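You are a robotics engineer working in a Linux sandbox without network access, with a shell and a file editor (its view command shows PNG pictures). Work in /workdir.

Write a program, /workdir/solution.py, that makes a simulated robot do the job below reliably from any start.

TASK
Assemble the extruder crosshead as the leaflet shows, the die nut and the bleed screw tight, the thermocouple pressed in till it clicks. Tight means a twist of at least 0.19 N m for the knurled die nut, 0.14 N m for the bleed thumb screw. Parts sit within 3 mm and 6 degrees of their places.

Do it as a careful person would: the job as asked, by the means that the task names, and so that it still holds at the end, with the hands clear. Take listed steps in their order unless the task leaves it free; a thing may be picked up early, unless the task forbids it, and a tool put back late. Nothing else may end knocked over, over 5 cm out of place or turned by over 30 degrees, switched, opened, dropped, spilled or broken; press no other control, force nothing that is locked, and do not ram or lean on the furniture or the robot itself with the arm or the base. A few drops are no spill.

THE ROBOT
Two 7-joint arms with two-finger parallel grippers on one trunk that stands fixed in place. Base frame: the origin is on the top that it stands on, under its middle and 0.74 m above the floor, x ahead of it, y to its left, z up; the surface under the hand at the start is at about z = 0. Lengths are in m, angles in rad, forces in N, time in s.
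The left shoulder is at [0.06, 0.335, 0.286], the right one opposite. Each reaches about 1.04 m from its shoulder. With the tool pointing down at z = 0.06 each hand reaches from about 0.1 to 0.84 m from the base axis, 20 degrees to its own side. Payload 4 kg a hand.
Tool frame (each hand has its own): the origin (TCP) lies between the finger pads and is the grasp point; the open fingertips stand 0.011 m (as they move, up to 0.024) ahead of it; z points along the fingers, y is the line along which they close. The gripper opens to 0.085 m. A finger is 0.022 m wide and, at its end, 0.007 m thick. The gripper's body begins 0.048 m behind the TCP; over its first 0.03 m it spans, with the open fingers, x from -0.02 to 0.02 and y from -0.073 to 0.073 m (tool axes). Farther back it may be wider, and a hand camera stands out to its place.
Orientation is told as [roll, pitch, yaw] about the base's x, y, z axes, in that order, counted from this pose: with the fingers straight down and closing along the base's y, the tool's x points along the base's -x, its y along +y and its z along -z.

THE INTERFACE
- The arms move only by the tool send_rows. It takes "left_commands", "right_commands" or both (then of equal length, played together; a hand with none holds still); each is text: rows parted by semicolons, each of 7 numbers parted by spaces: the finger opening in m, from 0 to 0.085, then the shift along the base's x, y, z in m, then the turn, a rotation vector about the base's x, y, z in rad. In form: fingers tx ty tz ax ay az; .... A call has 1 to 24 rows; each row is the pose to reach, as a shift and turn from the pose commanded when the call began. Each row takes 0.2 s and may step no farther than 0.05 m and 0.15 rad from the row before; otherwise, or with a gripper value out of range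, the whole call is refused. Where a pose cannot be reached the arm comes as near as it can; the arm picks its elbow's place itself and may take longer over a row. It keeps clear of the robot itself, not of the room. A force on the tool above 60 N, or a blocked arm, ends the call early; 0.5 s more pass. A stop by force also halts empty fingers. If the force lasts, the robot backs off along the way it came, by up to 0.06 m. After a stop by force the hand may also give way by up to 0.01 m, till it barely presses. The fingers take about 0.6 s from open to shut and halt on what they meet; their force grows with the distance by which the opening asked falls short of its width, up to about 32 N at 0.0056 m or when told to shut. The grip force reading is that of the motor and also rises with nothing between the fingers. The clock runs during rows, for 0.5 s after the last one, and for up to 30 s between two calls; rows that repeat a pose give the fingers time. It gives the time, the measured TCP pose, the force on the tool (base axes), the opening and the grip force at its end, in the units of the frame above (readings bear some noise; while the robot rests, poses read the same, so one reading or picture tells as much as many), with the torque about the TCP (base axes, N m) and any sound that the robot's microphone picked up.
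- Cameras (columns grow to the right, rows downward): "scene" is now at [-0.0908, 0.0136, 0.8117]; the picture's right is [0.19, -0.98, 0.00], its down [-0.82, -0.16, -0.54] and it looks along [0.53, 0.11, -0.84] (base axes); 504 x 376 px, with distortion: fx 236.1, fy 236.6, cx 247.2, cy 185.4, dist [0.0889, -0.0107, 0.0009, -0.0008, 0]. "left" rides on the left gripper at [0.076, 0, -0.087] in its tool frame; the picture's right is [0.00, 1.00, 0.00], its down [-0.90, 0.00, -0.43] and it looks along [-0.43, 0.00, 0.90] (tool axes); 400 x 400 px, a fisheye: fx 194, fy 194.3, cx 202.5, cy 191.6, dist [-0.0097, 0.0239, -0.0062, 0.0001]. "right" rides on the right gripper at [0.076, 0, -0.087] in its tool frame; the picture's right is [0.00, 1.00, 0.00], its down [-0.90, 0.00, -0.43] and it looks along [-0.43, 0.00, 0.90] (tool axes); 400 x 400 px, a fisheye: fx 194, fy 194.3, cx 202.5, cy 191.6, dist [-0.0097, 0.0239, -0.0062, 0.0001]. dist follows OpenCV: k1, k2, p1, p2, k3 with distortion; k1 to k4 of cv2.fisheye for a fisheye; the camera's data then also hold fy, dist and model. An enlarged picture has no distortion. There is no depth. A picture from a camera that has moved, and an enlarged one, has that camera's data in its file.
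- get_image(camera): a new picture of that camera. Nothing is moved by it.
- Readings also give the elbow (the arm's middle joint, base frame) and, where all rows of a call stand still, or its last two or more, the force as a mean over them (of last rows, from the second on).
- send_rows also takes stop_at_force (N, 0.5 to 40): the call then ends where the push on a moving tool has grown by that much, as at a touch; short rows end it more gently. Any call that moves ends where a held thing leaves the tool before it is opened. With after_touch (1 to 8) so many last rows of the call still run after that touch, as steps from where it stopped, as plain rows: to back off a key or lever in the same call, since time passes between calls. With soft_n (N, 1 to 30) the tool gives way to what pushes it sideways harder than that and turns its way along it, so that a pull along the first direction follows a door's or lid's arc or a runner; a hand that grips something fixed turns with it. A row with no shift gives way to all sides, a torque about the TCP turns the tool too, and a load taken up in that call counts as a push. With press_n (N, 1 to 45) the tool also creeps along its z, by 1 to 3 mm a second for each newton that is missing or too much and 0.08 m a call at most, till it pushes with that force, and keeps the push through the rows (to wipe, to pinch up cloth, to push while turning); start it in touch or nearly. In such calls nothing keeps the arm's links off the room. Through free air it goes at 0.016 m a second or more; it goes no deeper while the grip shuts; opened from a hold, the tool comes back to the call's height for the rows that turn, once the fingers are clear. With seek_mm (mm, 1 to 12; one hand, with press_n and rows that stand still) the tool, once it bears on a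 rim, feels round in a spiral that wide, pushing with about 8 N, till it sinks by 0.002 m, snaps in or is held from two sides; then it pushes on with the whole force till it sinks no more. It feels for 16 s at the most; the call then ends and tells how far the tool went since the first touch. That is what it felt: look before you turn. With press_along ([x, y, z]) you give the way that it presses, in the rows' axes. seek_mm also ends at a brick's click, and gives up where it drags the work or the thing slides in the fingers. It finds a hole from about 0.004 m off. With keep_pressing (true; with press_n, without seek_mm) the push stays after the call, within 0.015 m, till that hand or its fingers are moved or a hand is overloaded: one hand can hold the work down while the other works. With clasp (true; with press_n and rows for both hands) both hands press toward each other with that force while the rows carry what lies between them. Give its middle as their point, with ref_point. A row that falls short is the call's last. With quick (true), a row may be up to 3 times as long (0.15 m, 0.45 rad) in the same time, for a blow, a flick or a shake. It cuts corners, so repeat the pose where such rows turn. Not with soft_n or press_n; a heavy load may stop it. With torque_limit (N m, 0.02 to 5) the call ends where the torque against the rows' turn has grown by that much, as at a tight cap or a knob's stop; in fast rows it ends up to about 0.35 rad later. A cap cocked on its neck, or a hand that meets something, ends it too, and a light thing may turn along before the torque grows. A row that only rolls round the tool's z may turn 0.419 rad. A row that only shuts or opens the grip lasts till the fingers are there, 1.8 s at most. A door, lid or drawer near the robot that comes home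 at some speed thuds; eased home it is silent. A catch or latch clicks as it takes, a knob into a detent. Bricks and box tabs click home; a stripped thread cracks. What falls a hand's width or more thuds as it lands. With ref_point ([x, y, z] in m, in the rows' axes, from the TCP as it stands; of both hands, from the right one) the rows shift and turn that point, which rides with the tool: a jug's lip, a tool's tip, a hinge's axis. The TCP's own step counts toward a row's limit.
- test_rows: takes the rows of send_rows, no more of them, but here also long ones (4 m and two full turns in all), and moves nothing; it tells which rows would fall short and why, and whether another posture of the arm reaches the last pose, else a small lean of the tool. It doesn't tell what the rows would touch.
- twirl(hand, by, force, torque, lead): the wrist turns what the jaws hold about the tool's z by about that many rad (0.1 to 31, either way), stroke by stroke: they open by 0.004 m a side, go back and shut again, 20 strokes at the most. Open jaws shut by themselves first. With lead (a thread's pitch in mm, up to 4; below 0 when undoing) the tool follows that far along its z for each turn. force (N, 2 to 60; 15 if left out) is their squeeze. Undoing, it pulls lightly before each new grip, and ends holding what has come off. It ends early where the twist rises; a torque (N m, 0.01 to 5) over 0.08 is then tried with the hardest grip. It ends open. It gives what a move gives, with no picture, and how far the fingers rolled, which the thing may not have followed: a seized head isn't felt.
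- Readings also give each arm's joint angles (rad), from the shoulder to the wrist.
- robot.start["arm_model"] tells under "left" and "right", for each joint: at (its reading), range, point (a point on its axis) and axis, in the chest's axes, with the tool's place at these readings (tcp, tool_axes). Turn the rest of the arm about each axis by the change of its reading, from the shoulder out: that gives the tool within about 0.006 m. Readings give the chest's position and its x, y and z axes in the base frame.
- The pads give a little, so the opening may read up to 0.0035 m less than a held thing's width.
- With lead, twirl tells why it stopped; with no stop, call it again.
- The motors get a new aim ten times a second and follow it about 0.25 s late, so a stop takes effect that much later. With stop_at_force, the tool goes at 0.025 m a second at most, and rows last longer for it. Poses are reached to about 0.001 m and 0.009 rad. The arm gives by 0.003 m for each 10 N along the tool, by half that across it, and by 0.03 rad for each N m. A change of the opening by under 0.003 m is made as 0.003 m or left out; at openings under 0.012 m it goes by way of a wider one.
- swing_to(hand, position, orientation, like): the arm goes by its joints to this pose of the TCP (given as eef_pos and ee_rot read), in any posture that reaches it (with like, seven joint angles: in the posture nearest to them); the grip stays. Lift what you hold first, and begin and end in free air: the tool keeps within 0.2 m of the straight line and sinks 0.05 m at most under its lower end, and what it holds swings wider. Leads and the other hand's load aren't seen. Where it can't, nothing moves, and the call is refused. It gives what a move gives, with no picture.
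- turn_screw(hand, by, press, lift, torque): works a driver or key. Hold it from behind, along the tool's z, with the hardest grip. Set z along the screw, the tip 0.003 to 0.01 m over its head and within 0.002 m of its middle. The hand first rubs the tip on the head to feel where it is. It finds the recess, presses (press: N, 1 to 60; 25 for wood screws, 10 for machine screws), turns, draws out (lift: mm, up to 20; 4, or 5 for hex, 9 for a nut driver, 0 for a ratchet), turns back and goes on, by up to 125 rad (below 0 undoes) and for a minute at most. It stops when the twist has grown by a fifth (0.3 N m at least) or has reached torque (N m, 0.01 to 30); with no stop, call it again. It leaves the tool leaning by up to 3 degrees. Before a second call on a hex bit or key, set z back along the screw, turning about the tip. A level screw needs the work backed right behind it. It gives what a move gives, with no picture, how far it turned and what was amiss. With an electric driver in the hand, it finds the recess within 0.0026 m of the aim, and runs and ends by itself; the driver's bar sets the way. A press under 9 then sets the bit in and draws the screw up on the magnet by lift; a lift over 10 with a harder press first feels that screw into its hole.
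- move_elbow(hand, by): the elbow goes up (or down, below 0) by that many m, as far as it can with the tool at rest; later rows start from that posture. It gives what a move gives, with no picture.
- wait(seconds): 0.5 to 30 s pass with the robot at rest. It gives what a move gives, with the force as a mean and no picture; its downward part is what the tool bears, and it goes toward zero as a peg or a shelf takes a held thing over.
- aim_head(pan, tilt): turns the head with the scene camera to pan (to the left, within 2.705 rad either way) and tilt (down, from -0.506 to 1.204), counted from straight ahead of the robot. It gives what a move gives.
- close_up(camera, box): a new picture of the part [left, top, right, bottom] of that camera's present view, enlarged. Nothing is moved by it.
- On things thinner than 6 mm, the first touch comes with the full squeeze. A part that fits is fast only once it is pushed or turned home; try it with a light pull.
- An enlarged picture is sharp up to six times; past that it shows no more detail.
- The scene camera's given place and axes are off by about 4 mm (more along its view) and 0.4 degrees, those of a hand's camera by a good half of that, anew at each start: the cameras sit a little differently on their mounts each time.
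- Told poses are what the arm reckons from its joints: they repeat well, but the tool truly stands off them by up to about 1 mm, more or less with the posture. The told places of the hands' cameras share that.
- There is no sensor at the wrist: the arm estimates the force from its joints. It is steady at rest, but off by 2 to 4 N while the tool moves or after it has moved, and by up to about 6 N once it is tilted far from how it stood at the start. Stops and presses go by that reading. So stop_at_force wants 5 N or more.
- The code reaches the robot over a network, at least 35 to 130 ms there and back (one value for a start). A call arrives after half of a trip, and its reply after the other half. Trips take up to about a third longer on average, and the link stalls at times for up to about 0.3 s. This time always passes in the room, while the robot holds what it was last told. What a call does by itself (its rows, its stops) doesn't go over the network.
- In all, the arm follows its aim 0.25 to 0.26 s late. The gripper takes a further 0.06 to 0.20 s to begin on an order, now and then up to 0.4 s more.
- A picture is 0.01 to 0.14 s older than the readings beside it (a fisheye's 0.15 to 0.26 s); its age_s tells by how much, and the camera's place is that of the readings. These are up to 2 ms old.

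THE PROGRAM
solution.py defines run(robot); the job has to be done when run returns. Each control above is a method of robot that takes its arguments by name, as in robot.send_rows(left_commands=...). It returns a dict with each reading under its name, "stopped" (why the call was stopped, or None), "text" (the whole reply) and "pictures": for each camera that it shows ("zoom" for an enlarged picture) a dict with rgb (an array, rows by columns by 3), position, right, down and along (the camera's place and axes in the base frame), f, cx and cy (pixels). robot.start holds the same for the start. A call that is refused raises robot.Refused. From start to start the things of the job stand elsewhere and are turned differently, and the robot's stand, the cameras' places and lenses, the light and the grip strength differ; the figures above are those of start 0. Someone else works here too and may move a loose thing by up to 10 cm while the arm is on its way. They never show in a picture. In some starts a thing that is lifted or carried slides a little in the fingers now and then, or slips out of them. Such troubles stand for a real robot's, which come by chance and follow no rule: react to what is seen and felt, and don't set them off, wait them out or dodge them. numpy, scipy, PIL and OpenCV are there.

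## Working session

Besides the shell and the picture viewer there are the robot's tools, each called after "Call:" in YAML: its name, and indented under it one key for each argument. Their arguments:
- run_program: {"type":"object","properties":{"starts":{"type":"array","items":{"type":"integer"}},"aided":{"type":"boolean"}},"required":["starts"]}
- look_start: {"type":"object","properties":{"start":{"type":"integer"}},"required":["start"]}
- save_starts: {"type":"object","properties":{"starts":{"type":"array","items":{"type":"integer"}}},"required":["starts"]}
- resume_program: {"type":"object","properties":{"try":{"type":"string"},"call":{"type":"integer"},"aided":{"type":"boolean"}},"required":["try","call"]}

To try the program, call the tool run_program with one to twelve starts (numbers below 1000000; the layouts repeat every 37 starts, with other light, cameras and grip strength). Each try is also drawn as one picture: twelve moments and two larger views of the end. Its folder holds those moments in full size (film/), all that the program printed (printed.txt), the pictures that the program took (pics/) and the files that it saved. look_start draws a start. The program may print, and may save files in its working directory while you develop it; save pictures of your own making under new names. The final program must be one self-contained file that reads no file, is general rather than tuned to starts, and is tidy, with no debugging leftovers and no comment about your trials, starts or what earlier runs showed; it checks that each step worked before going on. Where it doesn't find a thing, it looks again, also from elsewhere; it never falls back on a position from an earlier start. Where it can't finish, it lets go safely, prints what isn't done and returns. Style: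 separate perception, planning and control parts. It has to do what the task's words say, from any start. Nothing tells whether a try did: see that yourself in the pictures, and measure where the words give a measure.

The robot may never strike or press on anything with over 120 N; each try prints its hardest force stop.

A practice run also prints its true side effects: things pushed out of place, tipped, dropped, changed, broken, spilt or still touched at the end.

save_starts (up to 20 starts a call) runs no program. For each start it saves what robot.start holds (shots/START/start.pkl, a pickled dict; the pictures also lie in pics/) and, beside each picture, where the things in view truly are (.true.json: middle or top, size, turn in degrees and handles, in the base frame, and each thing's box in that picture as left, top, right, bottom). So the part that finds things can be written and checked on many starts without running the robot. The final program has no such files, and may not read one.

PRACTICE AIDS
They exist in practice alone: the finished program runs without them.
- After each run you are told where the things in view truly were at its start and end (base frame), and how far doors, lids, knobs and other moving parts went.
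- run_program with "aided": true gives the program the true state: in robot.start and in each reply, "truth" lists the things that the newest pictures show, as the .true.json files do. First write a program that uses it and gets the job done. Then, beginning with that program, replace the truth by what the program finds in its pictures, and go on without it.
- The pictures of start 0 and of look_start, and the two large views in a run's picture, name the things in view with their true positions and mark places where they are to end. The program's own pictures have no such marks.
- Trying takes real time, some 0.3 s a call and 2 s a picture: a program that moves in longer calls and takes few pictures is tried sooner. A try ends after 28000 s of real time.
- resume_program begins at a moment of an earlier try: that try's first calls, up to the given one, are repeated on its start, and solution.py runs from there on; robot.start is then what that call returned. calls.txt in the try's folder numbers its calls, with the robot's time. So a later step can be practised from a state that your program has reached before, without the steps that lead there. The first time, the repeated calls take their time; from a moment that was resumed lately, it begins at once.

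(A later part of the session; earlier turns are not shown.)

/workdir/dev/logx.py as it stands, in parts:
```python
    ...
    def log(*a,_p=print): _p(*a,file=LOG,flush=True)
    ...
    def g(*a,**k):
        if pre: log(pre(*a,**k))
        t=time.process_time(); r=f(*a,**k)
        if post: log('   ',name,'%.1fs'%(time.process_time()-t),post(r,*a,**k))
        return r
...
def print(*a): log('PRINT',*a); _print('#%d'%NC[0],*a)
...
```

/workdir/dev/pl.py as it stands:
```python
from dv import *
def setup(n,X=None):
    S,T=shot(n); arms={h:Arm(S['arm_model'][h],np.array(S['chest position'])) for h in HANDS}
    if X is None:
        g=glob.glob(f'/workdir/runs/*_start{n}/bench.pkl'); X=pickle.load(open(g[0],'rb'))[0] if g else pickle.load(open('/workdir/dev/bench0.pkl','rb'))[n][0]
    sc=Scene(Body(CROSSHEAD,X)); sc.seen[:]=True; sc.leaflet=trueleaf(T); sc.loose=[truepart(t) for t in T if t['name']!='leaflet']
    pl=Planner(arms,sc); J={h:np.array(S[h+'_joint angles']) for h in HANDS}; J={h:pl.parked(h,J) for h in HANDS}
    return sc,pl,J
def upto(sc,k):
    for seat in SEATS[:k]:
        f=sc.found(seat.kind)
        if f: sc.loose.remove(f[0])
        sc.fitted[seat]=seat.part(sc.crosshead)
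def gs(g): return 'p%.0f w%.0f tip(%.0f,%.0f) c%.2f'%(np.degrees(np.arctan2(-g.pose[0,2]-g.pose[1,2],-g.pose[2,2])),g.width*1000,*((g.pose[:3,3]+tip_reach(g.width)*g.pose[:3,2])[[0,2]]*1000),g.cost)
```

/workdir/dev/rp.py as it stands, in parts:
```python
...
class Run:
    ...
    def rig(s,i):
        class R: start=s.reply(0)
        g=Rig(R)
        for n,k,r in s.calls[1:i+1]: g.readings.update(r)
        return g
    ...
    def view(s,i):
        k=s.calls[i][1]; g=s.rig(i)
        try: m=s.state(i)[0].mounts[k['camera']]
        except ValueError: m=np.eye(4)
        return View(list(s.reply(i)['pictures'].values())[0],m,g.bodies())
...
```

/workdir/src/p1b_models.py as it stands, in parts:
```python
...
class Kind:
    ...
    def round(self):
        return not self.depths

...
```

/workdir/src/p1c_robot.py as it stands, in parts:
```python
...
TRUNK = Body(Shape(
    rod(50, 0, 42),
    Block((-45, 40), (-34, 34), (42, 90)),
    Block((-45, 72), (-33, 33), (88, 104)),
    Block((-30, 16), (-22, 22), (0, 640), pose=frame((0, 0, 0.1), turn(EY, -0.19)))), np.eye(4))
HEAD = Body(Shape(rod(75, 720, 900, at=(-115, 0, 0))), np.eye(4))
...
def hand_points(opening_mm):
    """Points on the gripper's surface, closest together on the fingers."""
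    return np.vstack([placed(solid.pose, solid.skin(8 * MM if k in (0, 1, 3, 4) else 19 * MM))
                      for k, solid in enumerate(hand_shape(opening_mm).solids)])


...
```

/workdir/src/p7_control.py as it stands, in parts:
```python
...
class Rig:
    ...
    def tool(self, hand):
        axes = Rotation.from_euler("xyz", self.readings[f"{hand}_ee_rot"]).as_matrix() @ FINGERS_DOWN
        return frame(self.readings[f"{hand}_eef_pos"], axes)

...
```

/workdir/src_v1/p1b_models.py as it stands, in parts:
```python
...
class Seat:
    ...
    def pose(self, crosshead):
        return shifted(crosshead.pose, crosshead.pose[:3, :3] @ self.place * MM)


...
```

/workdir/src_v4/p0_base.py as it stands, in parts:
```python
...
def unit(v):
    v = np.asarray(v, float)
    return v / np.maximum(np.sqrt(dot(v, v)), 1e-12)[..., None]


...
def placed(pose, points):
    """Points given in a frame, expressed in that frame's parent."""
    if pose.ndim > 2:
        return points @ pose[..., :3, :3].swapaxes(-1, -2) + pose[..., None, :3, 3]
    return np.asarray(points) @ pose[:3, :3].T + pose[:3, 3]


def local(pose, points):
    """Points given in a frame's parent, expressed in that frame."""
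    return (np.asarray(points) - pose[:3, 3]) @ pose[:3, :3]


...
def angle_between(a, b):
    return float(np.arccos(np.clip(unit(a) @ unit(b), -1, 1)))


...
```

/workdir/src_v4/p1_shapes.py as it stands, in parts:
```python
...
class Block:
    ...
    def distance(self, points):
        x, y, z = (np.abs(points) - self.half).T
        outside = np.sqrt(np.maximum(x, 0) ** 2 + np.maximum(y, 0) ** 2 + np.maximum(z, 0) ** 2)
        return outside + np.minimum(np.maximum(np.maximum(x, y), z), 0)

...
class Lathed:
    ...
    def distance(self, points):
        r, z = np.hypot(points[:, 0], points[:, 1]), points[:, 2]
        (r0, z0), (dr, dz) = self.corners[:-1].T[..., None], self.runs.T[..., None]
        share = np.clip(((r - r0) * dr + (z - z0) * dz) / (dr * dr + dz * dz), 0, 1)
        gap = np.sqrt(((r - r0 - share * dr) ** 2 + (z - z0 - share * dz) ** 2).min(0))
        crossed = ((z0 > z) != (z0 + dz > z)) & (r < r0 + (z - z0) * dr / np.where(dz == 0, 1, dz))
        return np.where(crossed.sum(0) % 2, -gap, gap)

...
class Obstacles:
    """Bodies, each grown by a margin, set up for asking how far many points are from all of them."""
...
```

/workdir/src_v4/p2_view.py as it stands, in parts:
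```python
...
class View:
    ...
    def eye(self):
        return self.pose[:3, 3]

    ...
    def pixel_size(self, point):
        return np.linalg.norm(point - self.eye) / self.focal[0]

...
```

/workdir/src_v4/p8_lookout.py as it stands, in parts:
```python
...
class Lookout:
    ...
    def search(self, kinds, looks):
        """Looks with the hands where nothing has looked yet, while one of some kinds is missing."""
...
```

View /workdir/pics/m.png

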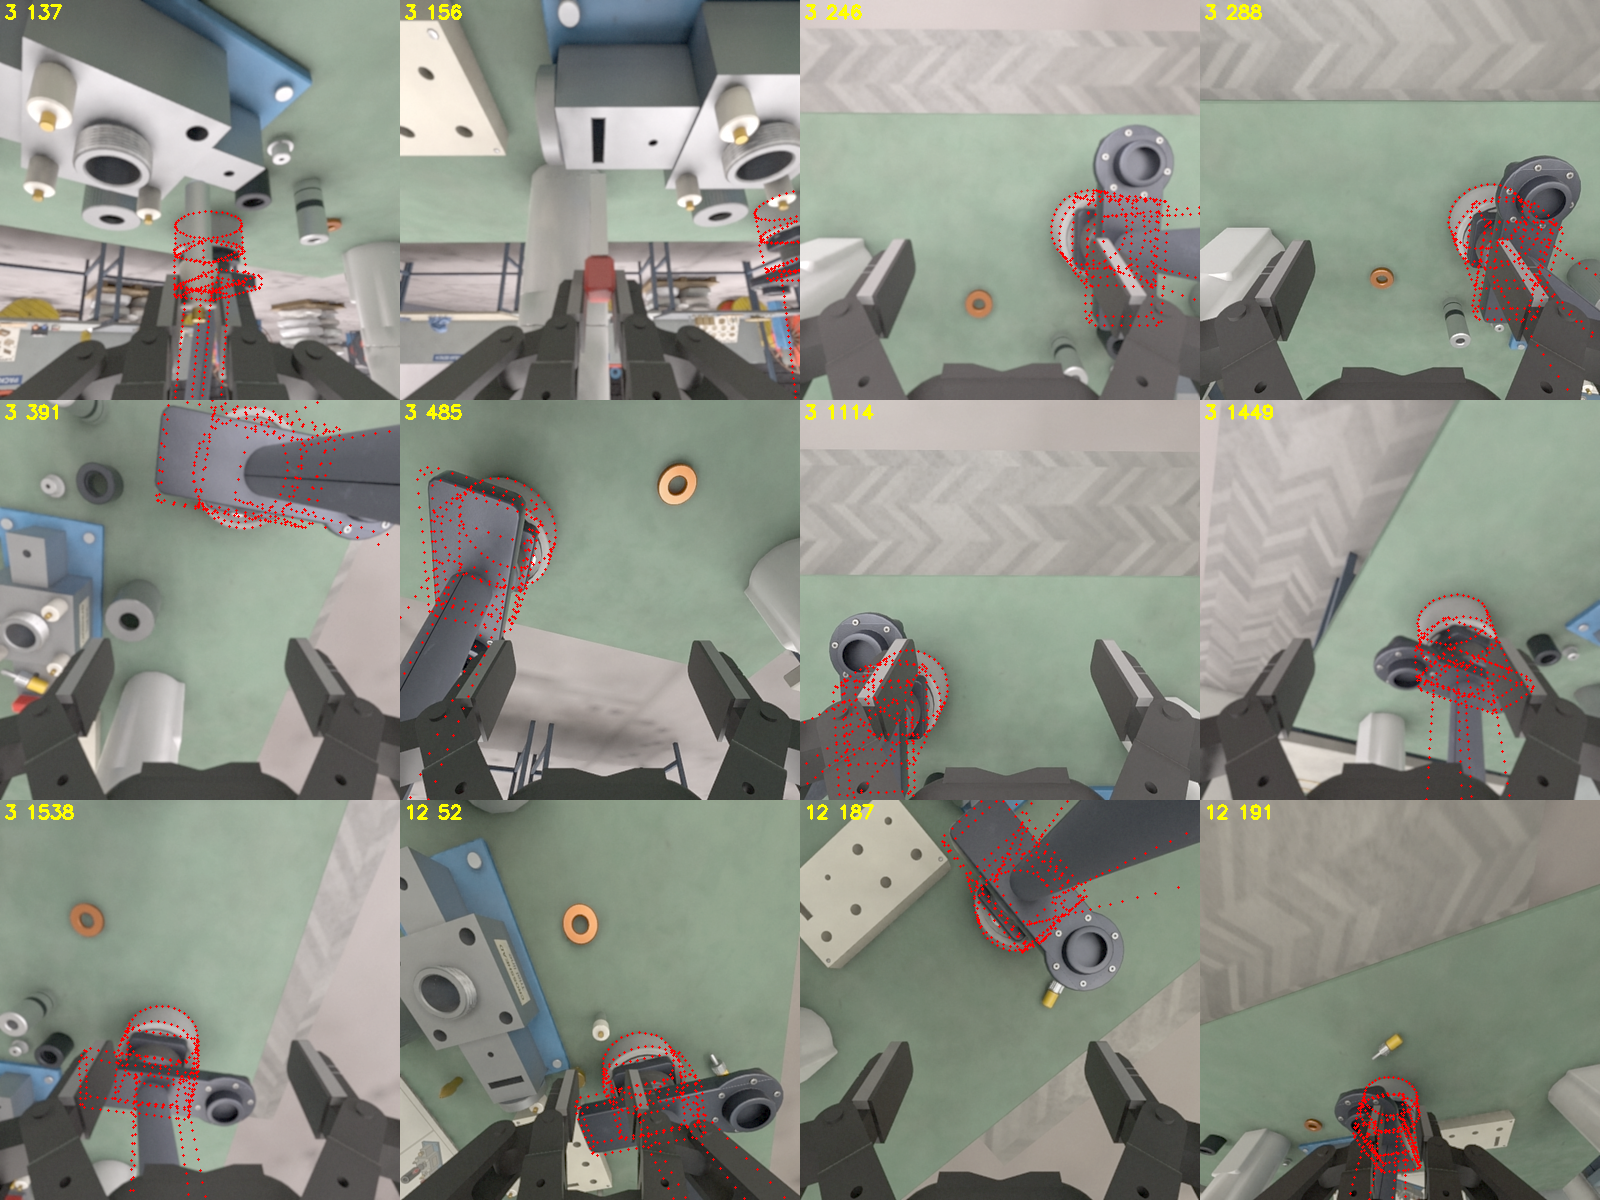

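```bash
cd /workdir/dev; export OMP_NUM_THREADS=1 OPENBLAS_NUM_THREADS=1; sed -n 703,708p ../runs/013_start12/log.txt | cut -c1-200; cat > t45.py <<'E'
from rp import *
A=np.zeros((3,3));b=np.zeros(3); V=[]
R={n:Run(n) for n in('013_start3','013_start12')}
for name,i,px in (('013_start3',246,(343,163)),('013_start3',288,(349,203)),('013_start3',1538,(224,313)),('013_start12',52,(354,315)),('013_start12',187,(286,150))):
    v=R[name].view(i); d=unit(np.r_[(np.array(px)-v.centre)/v.focal,1]@v.pose[:3,:3].T); M=np.eye(3)-np.outer(d,d); A+=M; b+=M@v.eye; V.append(v)
c=np.linalg.solve(A,b); print(c, 'flange r', 39*V[4].pixel_size(c)*np.cos(angle_between(c-V[4].eye,V[4].pose[:3,2])))
import re
L=open(R['013_start12'].d+'/log.txt').read().split('\n'); i=int(re.search(r'#(\d+)',L[705]).group(1)); g=R['013_start12'].rig(i); t=g.tool('left')
pts=placed(t,hand_points(85)); d=Obstacles([TRUNK]).distance(pts,.2); print('gap',d.min(),pts[d.argmin()],local(t,pts[d.argmin()])); d=Obstacles([HEAD]).distance(pts,.2); print('head gap',d.min(),pts[d.argmin()],g.readings['head pan, tilt'],R['013_start12'].calls[i][1])
print([ (round(r.calls[i][2]['head pan, tilt'][0],2),np.round(r.calls[i][2]['pictures']['scene']['position'],3)) for r in R.values() for i in range(60) if r.calls[i][2].get('pictures',{}).get('scene')])
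E
python3 t45.py
```

```text
      | stops so far: 1
      | stopped (left hand): the arm was blocked (arm near the robot's body); the commanded pose is now the measured one
  #476 1016.5 swing_to l  [-110.8  -46.1  963.2] w85.1 F [-15.1  11.2  -5.2] q [ 0.15 -0.37 -0.4  -0.42  0.1  -0.16  0.19]
      | stops so far: 2, the hardest at 67 N
      | stopped (left hand): the force on the tool passed its limit at 67 N (the readings are from after the stop) (hand on the robot's body); the commanded pose is now the measured one
  #477 1018.9 swing_to l  [334.6 -72.  618. ] w85.1 F [-0.2 -2.8  0.2] q [ 0.   -0.    0.    0.   -0.01 -0.    0.01]
[-0.0792  0.0014  0.1181] flange r 0.03226569512955998Traceback (most recent call last):
  File "/workdir/dev/t45.py", line 8, in <module>
    L=open(R['013_start12'].d+'/log.txt').read().split('\n'); i=int(re.search(r'#(\d+)',L[705]).group(1)); g=R['013_start12'].rig(i); t=g.tool('left')
                                                                    ^^^^^^^^^^^^^^^^^^^^^^^^^^^^^^^^^
AttributeError: 'NoneType' object has no attribute 'group'
```

```bash
cd /workdir; ls; wc -l src/*.py; cat src/p7_control.py
```

```text
__pycache__
dev
pics
runs
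shots
solution.py
src
src_v1
src_v2
src_v3
src_v4
start0
   113 src/p0_base.py
   219 src/p1_shapes.py
   168 src/p1b_models.py
   150 src/p1c_robot.py
   162 src/p2_view.py
   187 src/p3_match.py
   222 src/p4_scene.py
   369 src/p5_plan.py
   118 src/p6_planner.py
   402 src/p7_control.py
   120 src/p8_lookout.py
   125 src/p9_job.py
  2355 total


# ======================================================================================
# Control: the robot's moves and readings
# ======================================================================================

class Rig:
    """The robot's controls, with its latest readings."""

    def __init__(self, robot):
        self.robot, self.readings = robot, dict(robot.start)
        self.lenses = dict(robot.start["pictures"])
        self.arms = {hand: Arm(robot.start["arm_model"][hand], np.array(robot.start["chest position"]))
                     for hand in HANDS}
        self.asked = {hand: WIDEST for hand in HANDS}
        self.mounts = {camera: np.eye(4) for camera in self.lenses}
        self.clicks = 0     # how many have been heard

    def call(self, name, **arguments):
        try:
            reply = getattr(self.robot, name)(**arguments)
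        except self.robot.Refused as refusal:
            raise Refusal(f"{name} was refused: {refusal}") from refusal
        self.readings.update(reply)
        self.clicks += any(line.startswith("heard") and ("snap" in line or "click" in line)
                           for line in reply["text"].splitlines())
        return reply

    @property
    def joints(self):
        return {hand: np.array(self.readings[f"{hand}_joint angles"]) for hand in HANDS}

    def tool(self, hand):
        axes = Rotation.from_euler("xyz", self.readings[f"{hand}_ee_rot"]).as_matrix() @ FINGERS_DOWN
        return frame(self.readings[f"{hand}_eef_pos"], axes)

    def width(self, hand):
        return self.readings[f"{hand}_width"]

    def bodies(self):
        """The robot as it stands."""
        return [TRUNK, *(body for hand in HANDS for body in self.arms[hand].bodies(self.joints[hand], self.width(hand)))]

    def send(self, hand, steps, **options):
        """Sends rows, given as shifts and turns, with the opening last asked."""
        rows = "; ".join(" ".join(f"{value:.5f}" for value in (self.asked[hand], *step)) for step in steps)
        return self.call("send_rows", **{f"{hand}_commands": rows}, **options)

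    def move(self, hand, *poses, stride=0.025, rest=0, **options):
        """Takes the tool straight through the poses, then rests for so many rows."""
        start, steps = self.tool(hand), [np.zeros(6)]
        for pose in poses:
            change = np.r_[pose[:3, 3] - start[:3, 3], rotation_between(start, pose)] - steps[-1]
            count = int(max(np.linalg.norm(change[:3]) / stride, np.linalg.norm(change[3:]) / 0.13)) + 1
            steps += [steps[-1] + change * (k + 1) / count for k in range(count)]
        steps = steps[1:] + steps[-1:] * rest
        for first in range(0, len(steps), 24):
            reply = self.send(hand, np.array(steps[first:first + 24]) - (steps[first - 1] if first else 0), **options)
            if reply["stopped"]:
                break
        return reply

    def glide(self, hand, *poses, **options):
        """A move through free air."""
        stopped = self.move(hand, *poses, **options)["stopped"]
        if stopped:
            raise Trouble(f"the {hand} hand was stopped: {stopped}")
        if not alike(self.tool(hand), poses[-1], 8 * MM, 0.08):
            raise Trouble(f"the {hand} hand fell short of its aim")

    def stay(self, hand, rows, **options):
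        return self.send(hand, np.zeros((rows, 6)), **options)

    def fingers(self, hand, opening):
        self.asked[hand] = opening
        self.stay(hand, 2)

    def twirl(self, hand, **arguments):
        reply = self.call("twirl", hand=hand, **arguments)
        self.asked[hand] = min(self.width(hand), WIDEST)
        return reply

    def swing(self, hand, joints):
        """Takes the arm straight through its joints to a posture; whether the robot agreed to."""
        pose = self.arms[hand].tool_pose(joints)
        angles = Rotation.from_matrix(pose[:3, :3] @ FINGERS_DOWN).as_euler("xyz")
        try:
            reply = self.call("swing_to", hand=hand, position=pose[:3, 3].tolist(), orientation=angles.tolist(),
                              like=joints.tolist())
        except Refusal:
            return False
        if reply["stopped"]:
            raise Trouble(f"the {hand} arm was stopped on its way: {reply['stopped']}")
        return True

    def camera(self, name):
        """A view with that camera's lens and its present place, but no fresh picture."""
        view = View(self.lenses[name], self.mounts[name], self.bodies())
        if name in HANDS:
            view.pose = self.tool(name) @ HAND_CAMERA @ self.mounts[name]
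        return view

    def aim_head(self, target):
        """Turns the head toward a point, and gives its whole view."""
        x, y, z = target - self.camera("scene").eye
        self.call("aim_head", pan=float(np.arctan2(y, x)), tilt=float(min(np.arctan2(-z, np.hypot(x, y)), 1.2)))
        self.call("wait", seconds=0.5)
        self.lenses["scene"] = self.call("get_image", camera="scene")["pictures"]["scene"]
        return self.camera("scene")

    def close_up(self, name, target, span):
        """An enlarged picture that is about `span` wide at the target."""
        camera = self.camera(name)
        half = np.clip(span / camera.pixel_size(target) / 2, camera.size[0] / 12, camera.size[0] / 3)
        half = half * camera.size / camera.size[0]
        middle = np.clip(camera.project(target), half, camera.size - half)
        box = np.r_[middle - half, middle + half].round().astype(int).tolist()
        return View(self.call("close_up", camera=name, box=box)["pictures"]["zoom"], self.mounts[name], camera.robot)


class Pilot:
    """Takes the arms from place to place along planned routes."""

    def __init__(self, rig, planner):
        self.rig, self.planner = rig, planner
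        self.at_work = HANDS[0]     # the hand that was last sent somewhere

    def travel(self, hand, goal, load=()):
        """Brings an arm into a posture; `load` are points of what it holds, in the tool frame."""
        rig, arm = self.rig, self.rig.arms[hand]
        points = np.vstack([hand_points(round(rig.width(hand) / MM)), *load])
        lowest = placed(rig.tool(hand), points)[:, 2].min()
        if lowest < TALLEST:
            rig.glide(hand, shifted(rig.tool(hand), (TALLEST + 0.03 - lowest) * EZ))
        for _ in range(4):
            start = rig.joints[hand]
            if np.abs(goal - start).max() < 0.3 and alike(arm.tool_pose(goal), arm.tool_pose(start), 0.025, 0.05):
                return
            route = self.planner.space(hand, rig.joints[other(hand)]).route(start, goal, points)
            if not route:
                self.planner.dead_ends[hand] += [start, goal]
                raise Trouble(f"the {hand} arm has no clear way")
            for posture in (piece for a, b in zip([start, *route], route) for piece in arm.strides(a, b)):
                if not rig.swing(hand, posture):
                    rig.glide(hand, *map(arm.tool_pose, np.linspace(rig.joints[hand], posture, 9)[1:]))
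                if np.abs(posture - rig.joints[hand]).max() > 0.3:
                    break
        raise Trouble(f"the {hand} arm does not take the posture planned for it")

    def park(self, *hands):
        for hand in hands:
            self.travel(hand, self.planner.parked(hand, self.rig.joints))

    def go_to(self, hand, posture, tool, opening, load=()):
        """Brings a hand to rest at a tool pose and opening, with the other arm out of the way."""
        self.park(other(hand))
        self.at_work = hand
        self.travel(hand, posture, load)
        self.rig.asked[hand] = opening
        self.rig.glide(hand, tool, rest=3)

    @contextmanager
    def down_at(self, hand, stop):
        """However the work at a stop ends, the hand goes back up as high as its hover."""
        try:
            yield
        except Trouble:
            self.planner.shunned.append(stop.tool)
            raise
        finally:
            self.rise(hand, stop)

    def rise(self, hand, stop):
        for _ in range(3):
            tool = self.rig.tool(hand)
            height = (stop.hover - tool)[:3, 3] @ stop.way
            steps = (shifted(tool, share * height * stop.way) for share in (0.05, 0.15, 1))
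            if not self.rig.move(hand, *steps, rest=2)["stopped"]:
                return
        raise Trouble(f"the {hand} hand does not come up freely")


# ======================================================================================
# Control: handling the parts
# ======================================================================================

OVER_HEAD = 22 * MM * EZ    # from the grip on a screw or nut to where the pads are clear of it


@dataclass(eq=False)
class Hold:
    """A part in a hand."""
    hand: str
    kind: Kind
    grip: Grip

    def part(self, tool):
        return Part(self.kind.shape, tool @ inverse(self.grip.pose), self.kind, quality=1.0)


class Handler:
    """Takes parts up, sets them down, and fits and fastens them, by sight and by touch."""

    def __init__(self, rig, pilot, planner, scene):
        self.rig, self.pilot, self.planner, self.scene, self.hold = rig, pilot, planner, scene, None

    def take(self, part, leg):
        """Grips a loose part and lifts it to the hover."""
        rig, hand, grip = self.rig, leg.hand, leg.grip
        part, pick = self.approach(part, leg)
        with self.pilot.down_at(hand, pick):
            rig.glide(hand, shifted(pick.tool, 0.045 * pick.way), rest=2)
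            tool = grip.tool_at(self.pinpoint(hand, part), pick.tool)
            rig.move(hand, shifted(tool, 0.035 * pick.way), tool, stop_at_force=10)
            if not alike(tool, rig.tool(hand), 2.5 * MM, 0.1):
                raise Trouble(f"the fingers met something on their way to the {part.kind.name}")
            rig.fingers(hand, 0)
            width = rig.width(hand)
            self.scene.loose.remove(part)
            if not (3 * MM if grip.rough else grip.width - 2.5 * MM) < width < grip.width + 2.5 * MM:
                rig.fingers(hand, grip.opening(TAKING_GAP) * MM)
                raise Trouble(f"the fingers shut to {width / MM:.1f} mm on the {part.kind.name}")
            self.hold = Hold(hand, part.kind, grip)

    def approach(self, part, leg):
        """Brings the open hand over a part; gives the part as it is seen from there, and the stop for it."""
        rig, hand, opening = self.rig, leg.hand, leg.grip.opening(TAKING_GAP) * MM
        self.pilot.go_to(hand, leg.pick.joints, leg.pick.hover, opening)
        part = self.scene.sighted(rig.close_up(hand, part.middle, 0.3), part)
        station = replace(self.planner.at_part(part, rig.joints), leeway=MM)
        picks = station.handiest(hand, leg.grip, rig.joints[hand], 4)
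        if not picks:
            raise Trouble(f"the {part.kind.name} lies otherwise than it seemed from afar")
        self.pilot.go_to(hand, picks[0].joints, picks[0].hover, opening)
        return part, picks[0]

    def pinpoint(self, hand, part):
        """A part as it is measured from just over it; it has to be where it was thought to be."""
        found, support = self.scene.measure(self.rig.close_up(hand, part.middle, 0.04 + 2 * part.shape.radius), part)
        if support < 0.3 or np.linalg.norm(found.middle - part.middle) > 5 * MM:
            self.scene.exchange(part, replace(part if support < 0.3 else found, grain=np.inf))
            raise Trouble(f"the {part.kind.name} is not where it was a moment ago")
        return found

    def holding(self):
        """Whether the part that was taken is still between the fingers."""
        if self.hold and self.rig.width(self.hold.hand) < 2 * MM:
            self.hold = None
        return bool(self.hold)

    def regard(self):
        """Measures how the held part sits in the fingers; gives the view and the part."""
        rig, hold = self.rig, self.hold
        if not self.holding():
            raise Trouble("the part has slipped out of the fingers")
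        tool = rig.tool(hold.hand)
        part = hold.part(tool)
        view = rig.close_up(hold.hand, (part.middle + part.pose[:3, 3]) / 2, 0.1 + 1.5 * part.shape.radius)
        part, support = measure_held(view, part, tool, hold.grip.width, self.scene.fixed())
        if support < 0.25:
            raise Trouble(f"the {hold.kind.name} does not sit in the fingers as it was taken")
        hold.grip = Grip(inverse(part.pose) @ tool, hold.grip.width)
        return view, part

    def carry_to(self, station):
        """Brings the held part to the hover of a station, and gives the stop there."""
        hand, kind, grip = self.hold.hand, self.hold.kind, self.hold.grip
        stops = replace(station, leeway=3 * MM).handiest(hand, grip, self.rig.joints[hand])
        if not stops:
            raise Trouble(f"the {kind.name} cannot be put down as it sits in the fingers")
        self.pilot.go_to(hand, stops[0].joints, stops[0].hover, 0, local(grip.pose, kind.shape.skin(6 * MM)))
        return stops[0]

    def release(self):
        self.rig.fingers(self.hold.hand, self.hold.grip.opening(LEAVING_GAP) * MM)
        self.hold = None

    def set_down(self, station):
        """Leaves the held part at a rest on the bench."""
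        rig, hold = self.rig, self.hold
        stop = self.carry_to(station)
        if not hold.grip.rough:
            with suppress(Trouble):
                self.regard()
        if not self.holding():
            raise Trouble(f"the {hold.kind.name} has slipped out of the fingers")
        with self.pilot.down_at(hold.hand, stop):
            tool = hold.grip.tool_at(station.part, stop.tool)
            if not alike(tool, stop.tool, 0.02, 0.1):
                tool = stop.tool
            rig.glide(hold.hand, shifted(tool, 0.04 * stop.way))
            rig.move(hold.hand, shifted(tool, 5 * MM * stop.way), shifted(tool, -8 * MM * EZ), stop_at_force=6)
            part = hold.part(rig.tool(hold.hand))
            self.scene.loose.append(part.moved(shifted(station.part.pose, (part.middle - station.part.middle) * (1, 1, 0))))
            self.release()

    def put_aside(self):
        """Sets down whatever is still held, on any free place."""
        if self.holding():
            rests = self.planner.at_rests(self.hold.kind, self.planner.spaces(self.rig.joints))
            for rest in sorted(rests, key=lambda rest: rest.leaning(self.hold.grip).min()):
                with suppress(Trouble):
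                    self.set_down(rest)
                if not self.holding():
                    return
            self.let_go()

    def let_go(self):
        """Lowers the held part onto whatever is under it."""
        hand, tool = self.hold.hand, self.rig.tool(self.hold.hand)
        self.rig.move(hand, shifted(tool, -tool[2, 3] * EZ), stop_at_force=6)
        self.release()
        self.rig.glide(hand, tool)

    def insert(self, seat, station):
        """Leaves the held part in its seat."""
        for _ in range(3):
            stop = self.carry_to(station)
            with self.pilot.down_at(self.hold.hand, stop):
                if self.lower(seat, stop):
                    self.feel_home(seat)
                    return self.release()
        raise Trouble(f"the {seat.kind.name} keeps shifting in the fingers")

    def aim(self, seat):
        """The tool's pose that has the held part at home, as both look from here."""
        view, part = self.regard()
        crosshead = measure_crosshead(view, self.scene.crosshead, [part, *self.scene.fitted.values()])
        return self.hold.grip.tool_at(seat.part(crosshead), self.rig.tool(self.hold.hand))

    def lower(self, seat, stop):
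        """Lowers the held part till it bears, unless it has shifted too far in the fingers for this stop."""
        for ups, rest in (((seat.clear + 7,), 2), ((seat.clear + 5, -6), 0)):
            self.hold.home = self.aim(seat)
            if not alike(self.hold.home, stop.tool, 8 * MM, 0.07):
                return False
            self.rig.move(self.hold.hand, *(shifted(self.hold.home, up * MM * EZ) for up in ups), rest=rest,
                          stop_at_force=8)
        return True

    def seated(self, hand, seat):
        """The part at a seat, and its height over home, as a hand's camera shows them."""
        view = self.rig.close_up(hand, seat.part(self.scene.crosshead).middle + 0.01 * EZ, 0.15)
        part, height = self.scene.seated(view, seat)
        if not part:
            raise Trouble(f"the {seat.kind.name} is not to be seen at its seat")
        return part, height

    def click_in(self, seat):
        """Pushes on a part with shut fingers; whether it clicked."""
        rig, grip, before = self.rig, pushing_grip(seat.kind), self.rig.clicks
        hand, stop = self.planner.from_above(self.scene.fitted[seat], grip, 0, rig.joints)
        self.pilot.go_to(hand, stop.joints, stop.hover, 0)
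        tool = grip.tool_at(upright(self.seated(hand, seat)[0]), stop.tool)
        with self.pilot.down_at(hand, stop):
            rig.glide(hand, shifted(tool, 8 * MM * EZ))
            rig.move(hand, shifted(tool, -10 * MM * EZ), stop_at_force=8)
            for force in (seat.push, 1.4 * seat.push, 1.8 * seat.push):
                if rig.clicks == before:
                    rig.stay(hand, 8, press_n=force)
        return rig.clicks > before

    def screw_in(self, seat):
        """Turns a part down its thread for as long as the arm's posture allows; whether it is tight."""
        rig, grip, heights, stalls = self.rig, turning_grip(seat.kind), [], 0
        hand, stop = self.planner.from_above(self.scene.fitted[seat], grip, STROKE, rig.joints)
        self.pilot.go_to(hand, stop.joints, stop.hover, grip.opening(TAKING_GAP) * MM)
        space = self.planner.space(hand, rig.joints[other(hand)], self.scene.fitted[seat])
        with self.pilot.down_at(hand, stop):
            rig.glide(hand, shifted(stop.tool, OVER_HEAD), rest=2)
            while True:
                part, height = self.seated(hand, seat)
                heights.append(height)
                tool = grip.tool_at(upright(part), stop.tool)
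                if stalls > 1 and height < 2.5 * MM:
                    return True
                if stalls > 1 or (len(heights) > 8 and heights[-9] - height < MM):
                    self.unscrew(hand, seat, tool, height)
                    raise Trouble(f"the {seat.kind.name} stays {height / MM:.1f} mm above its seat")
                if not space.rolls(rig.joints[hand], shifted(tool, OVER_HEAD), STROKE, 8 * MM)[0]:
                    return False
                rolled, stalled = self.stroke(hand, seat, tool)
                stalls = stalled * (1 + stalls * (rolled < 0.3))

    def stroke(self, hand, seat, tool):
        """One stroke of the wrist, from over a part and back there; how far it rolled, and whether it stalled."""
        rig, wound = self.rig, tool @ frame(axes=turn(EZ, -STROKE))
        rig.glide(hand, shifted(wound, OVER_HEAD))
        rig.move(hand, wound, stop_at_force=10)
        if not alike(wound, rig.tool(hand), 4 * MM, 0.1):
            raise Trouble(f"the fingers met something on their way to the {seat.kind.name}")
        reply = rig.twirl(hand, by=2 * STROKE, force=15, torque=seat.twist, lead=seat.lead)
        rig.glide(hand, shifted(rig.tool(hand), OVER_HEAD), shifted(tool, OVER_HEAD), rest=1)
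        return reply["fingers rolled"], "twist" in (reply["stopped"] or "")

    def unscrew(self, hand, seat, tool, height):
        """Backs a part off its thread, and counts it as loose again."""
        self.rig.move(hand, tool, stop_at_force=10)
        turns = max(seat.thread + 1 - height / MM, 1) / seat.lead
        self.rig.twirl(hand, by=-min(2 * np.pi * turns, 31), lead=-seat.lead)
        self.rig.fingers(hand, turning_grip(seat.kind).opening(TAKING_GAP) * MM)
        self.scene.loose.append(self.scene.fitted.pop(seat))
```

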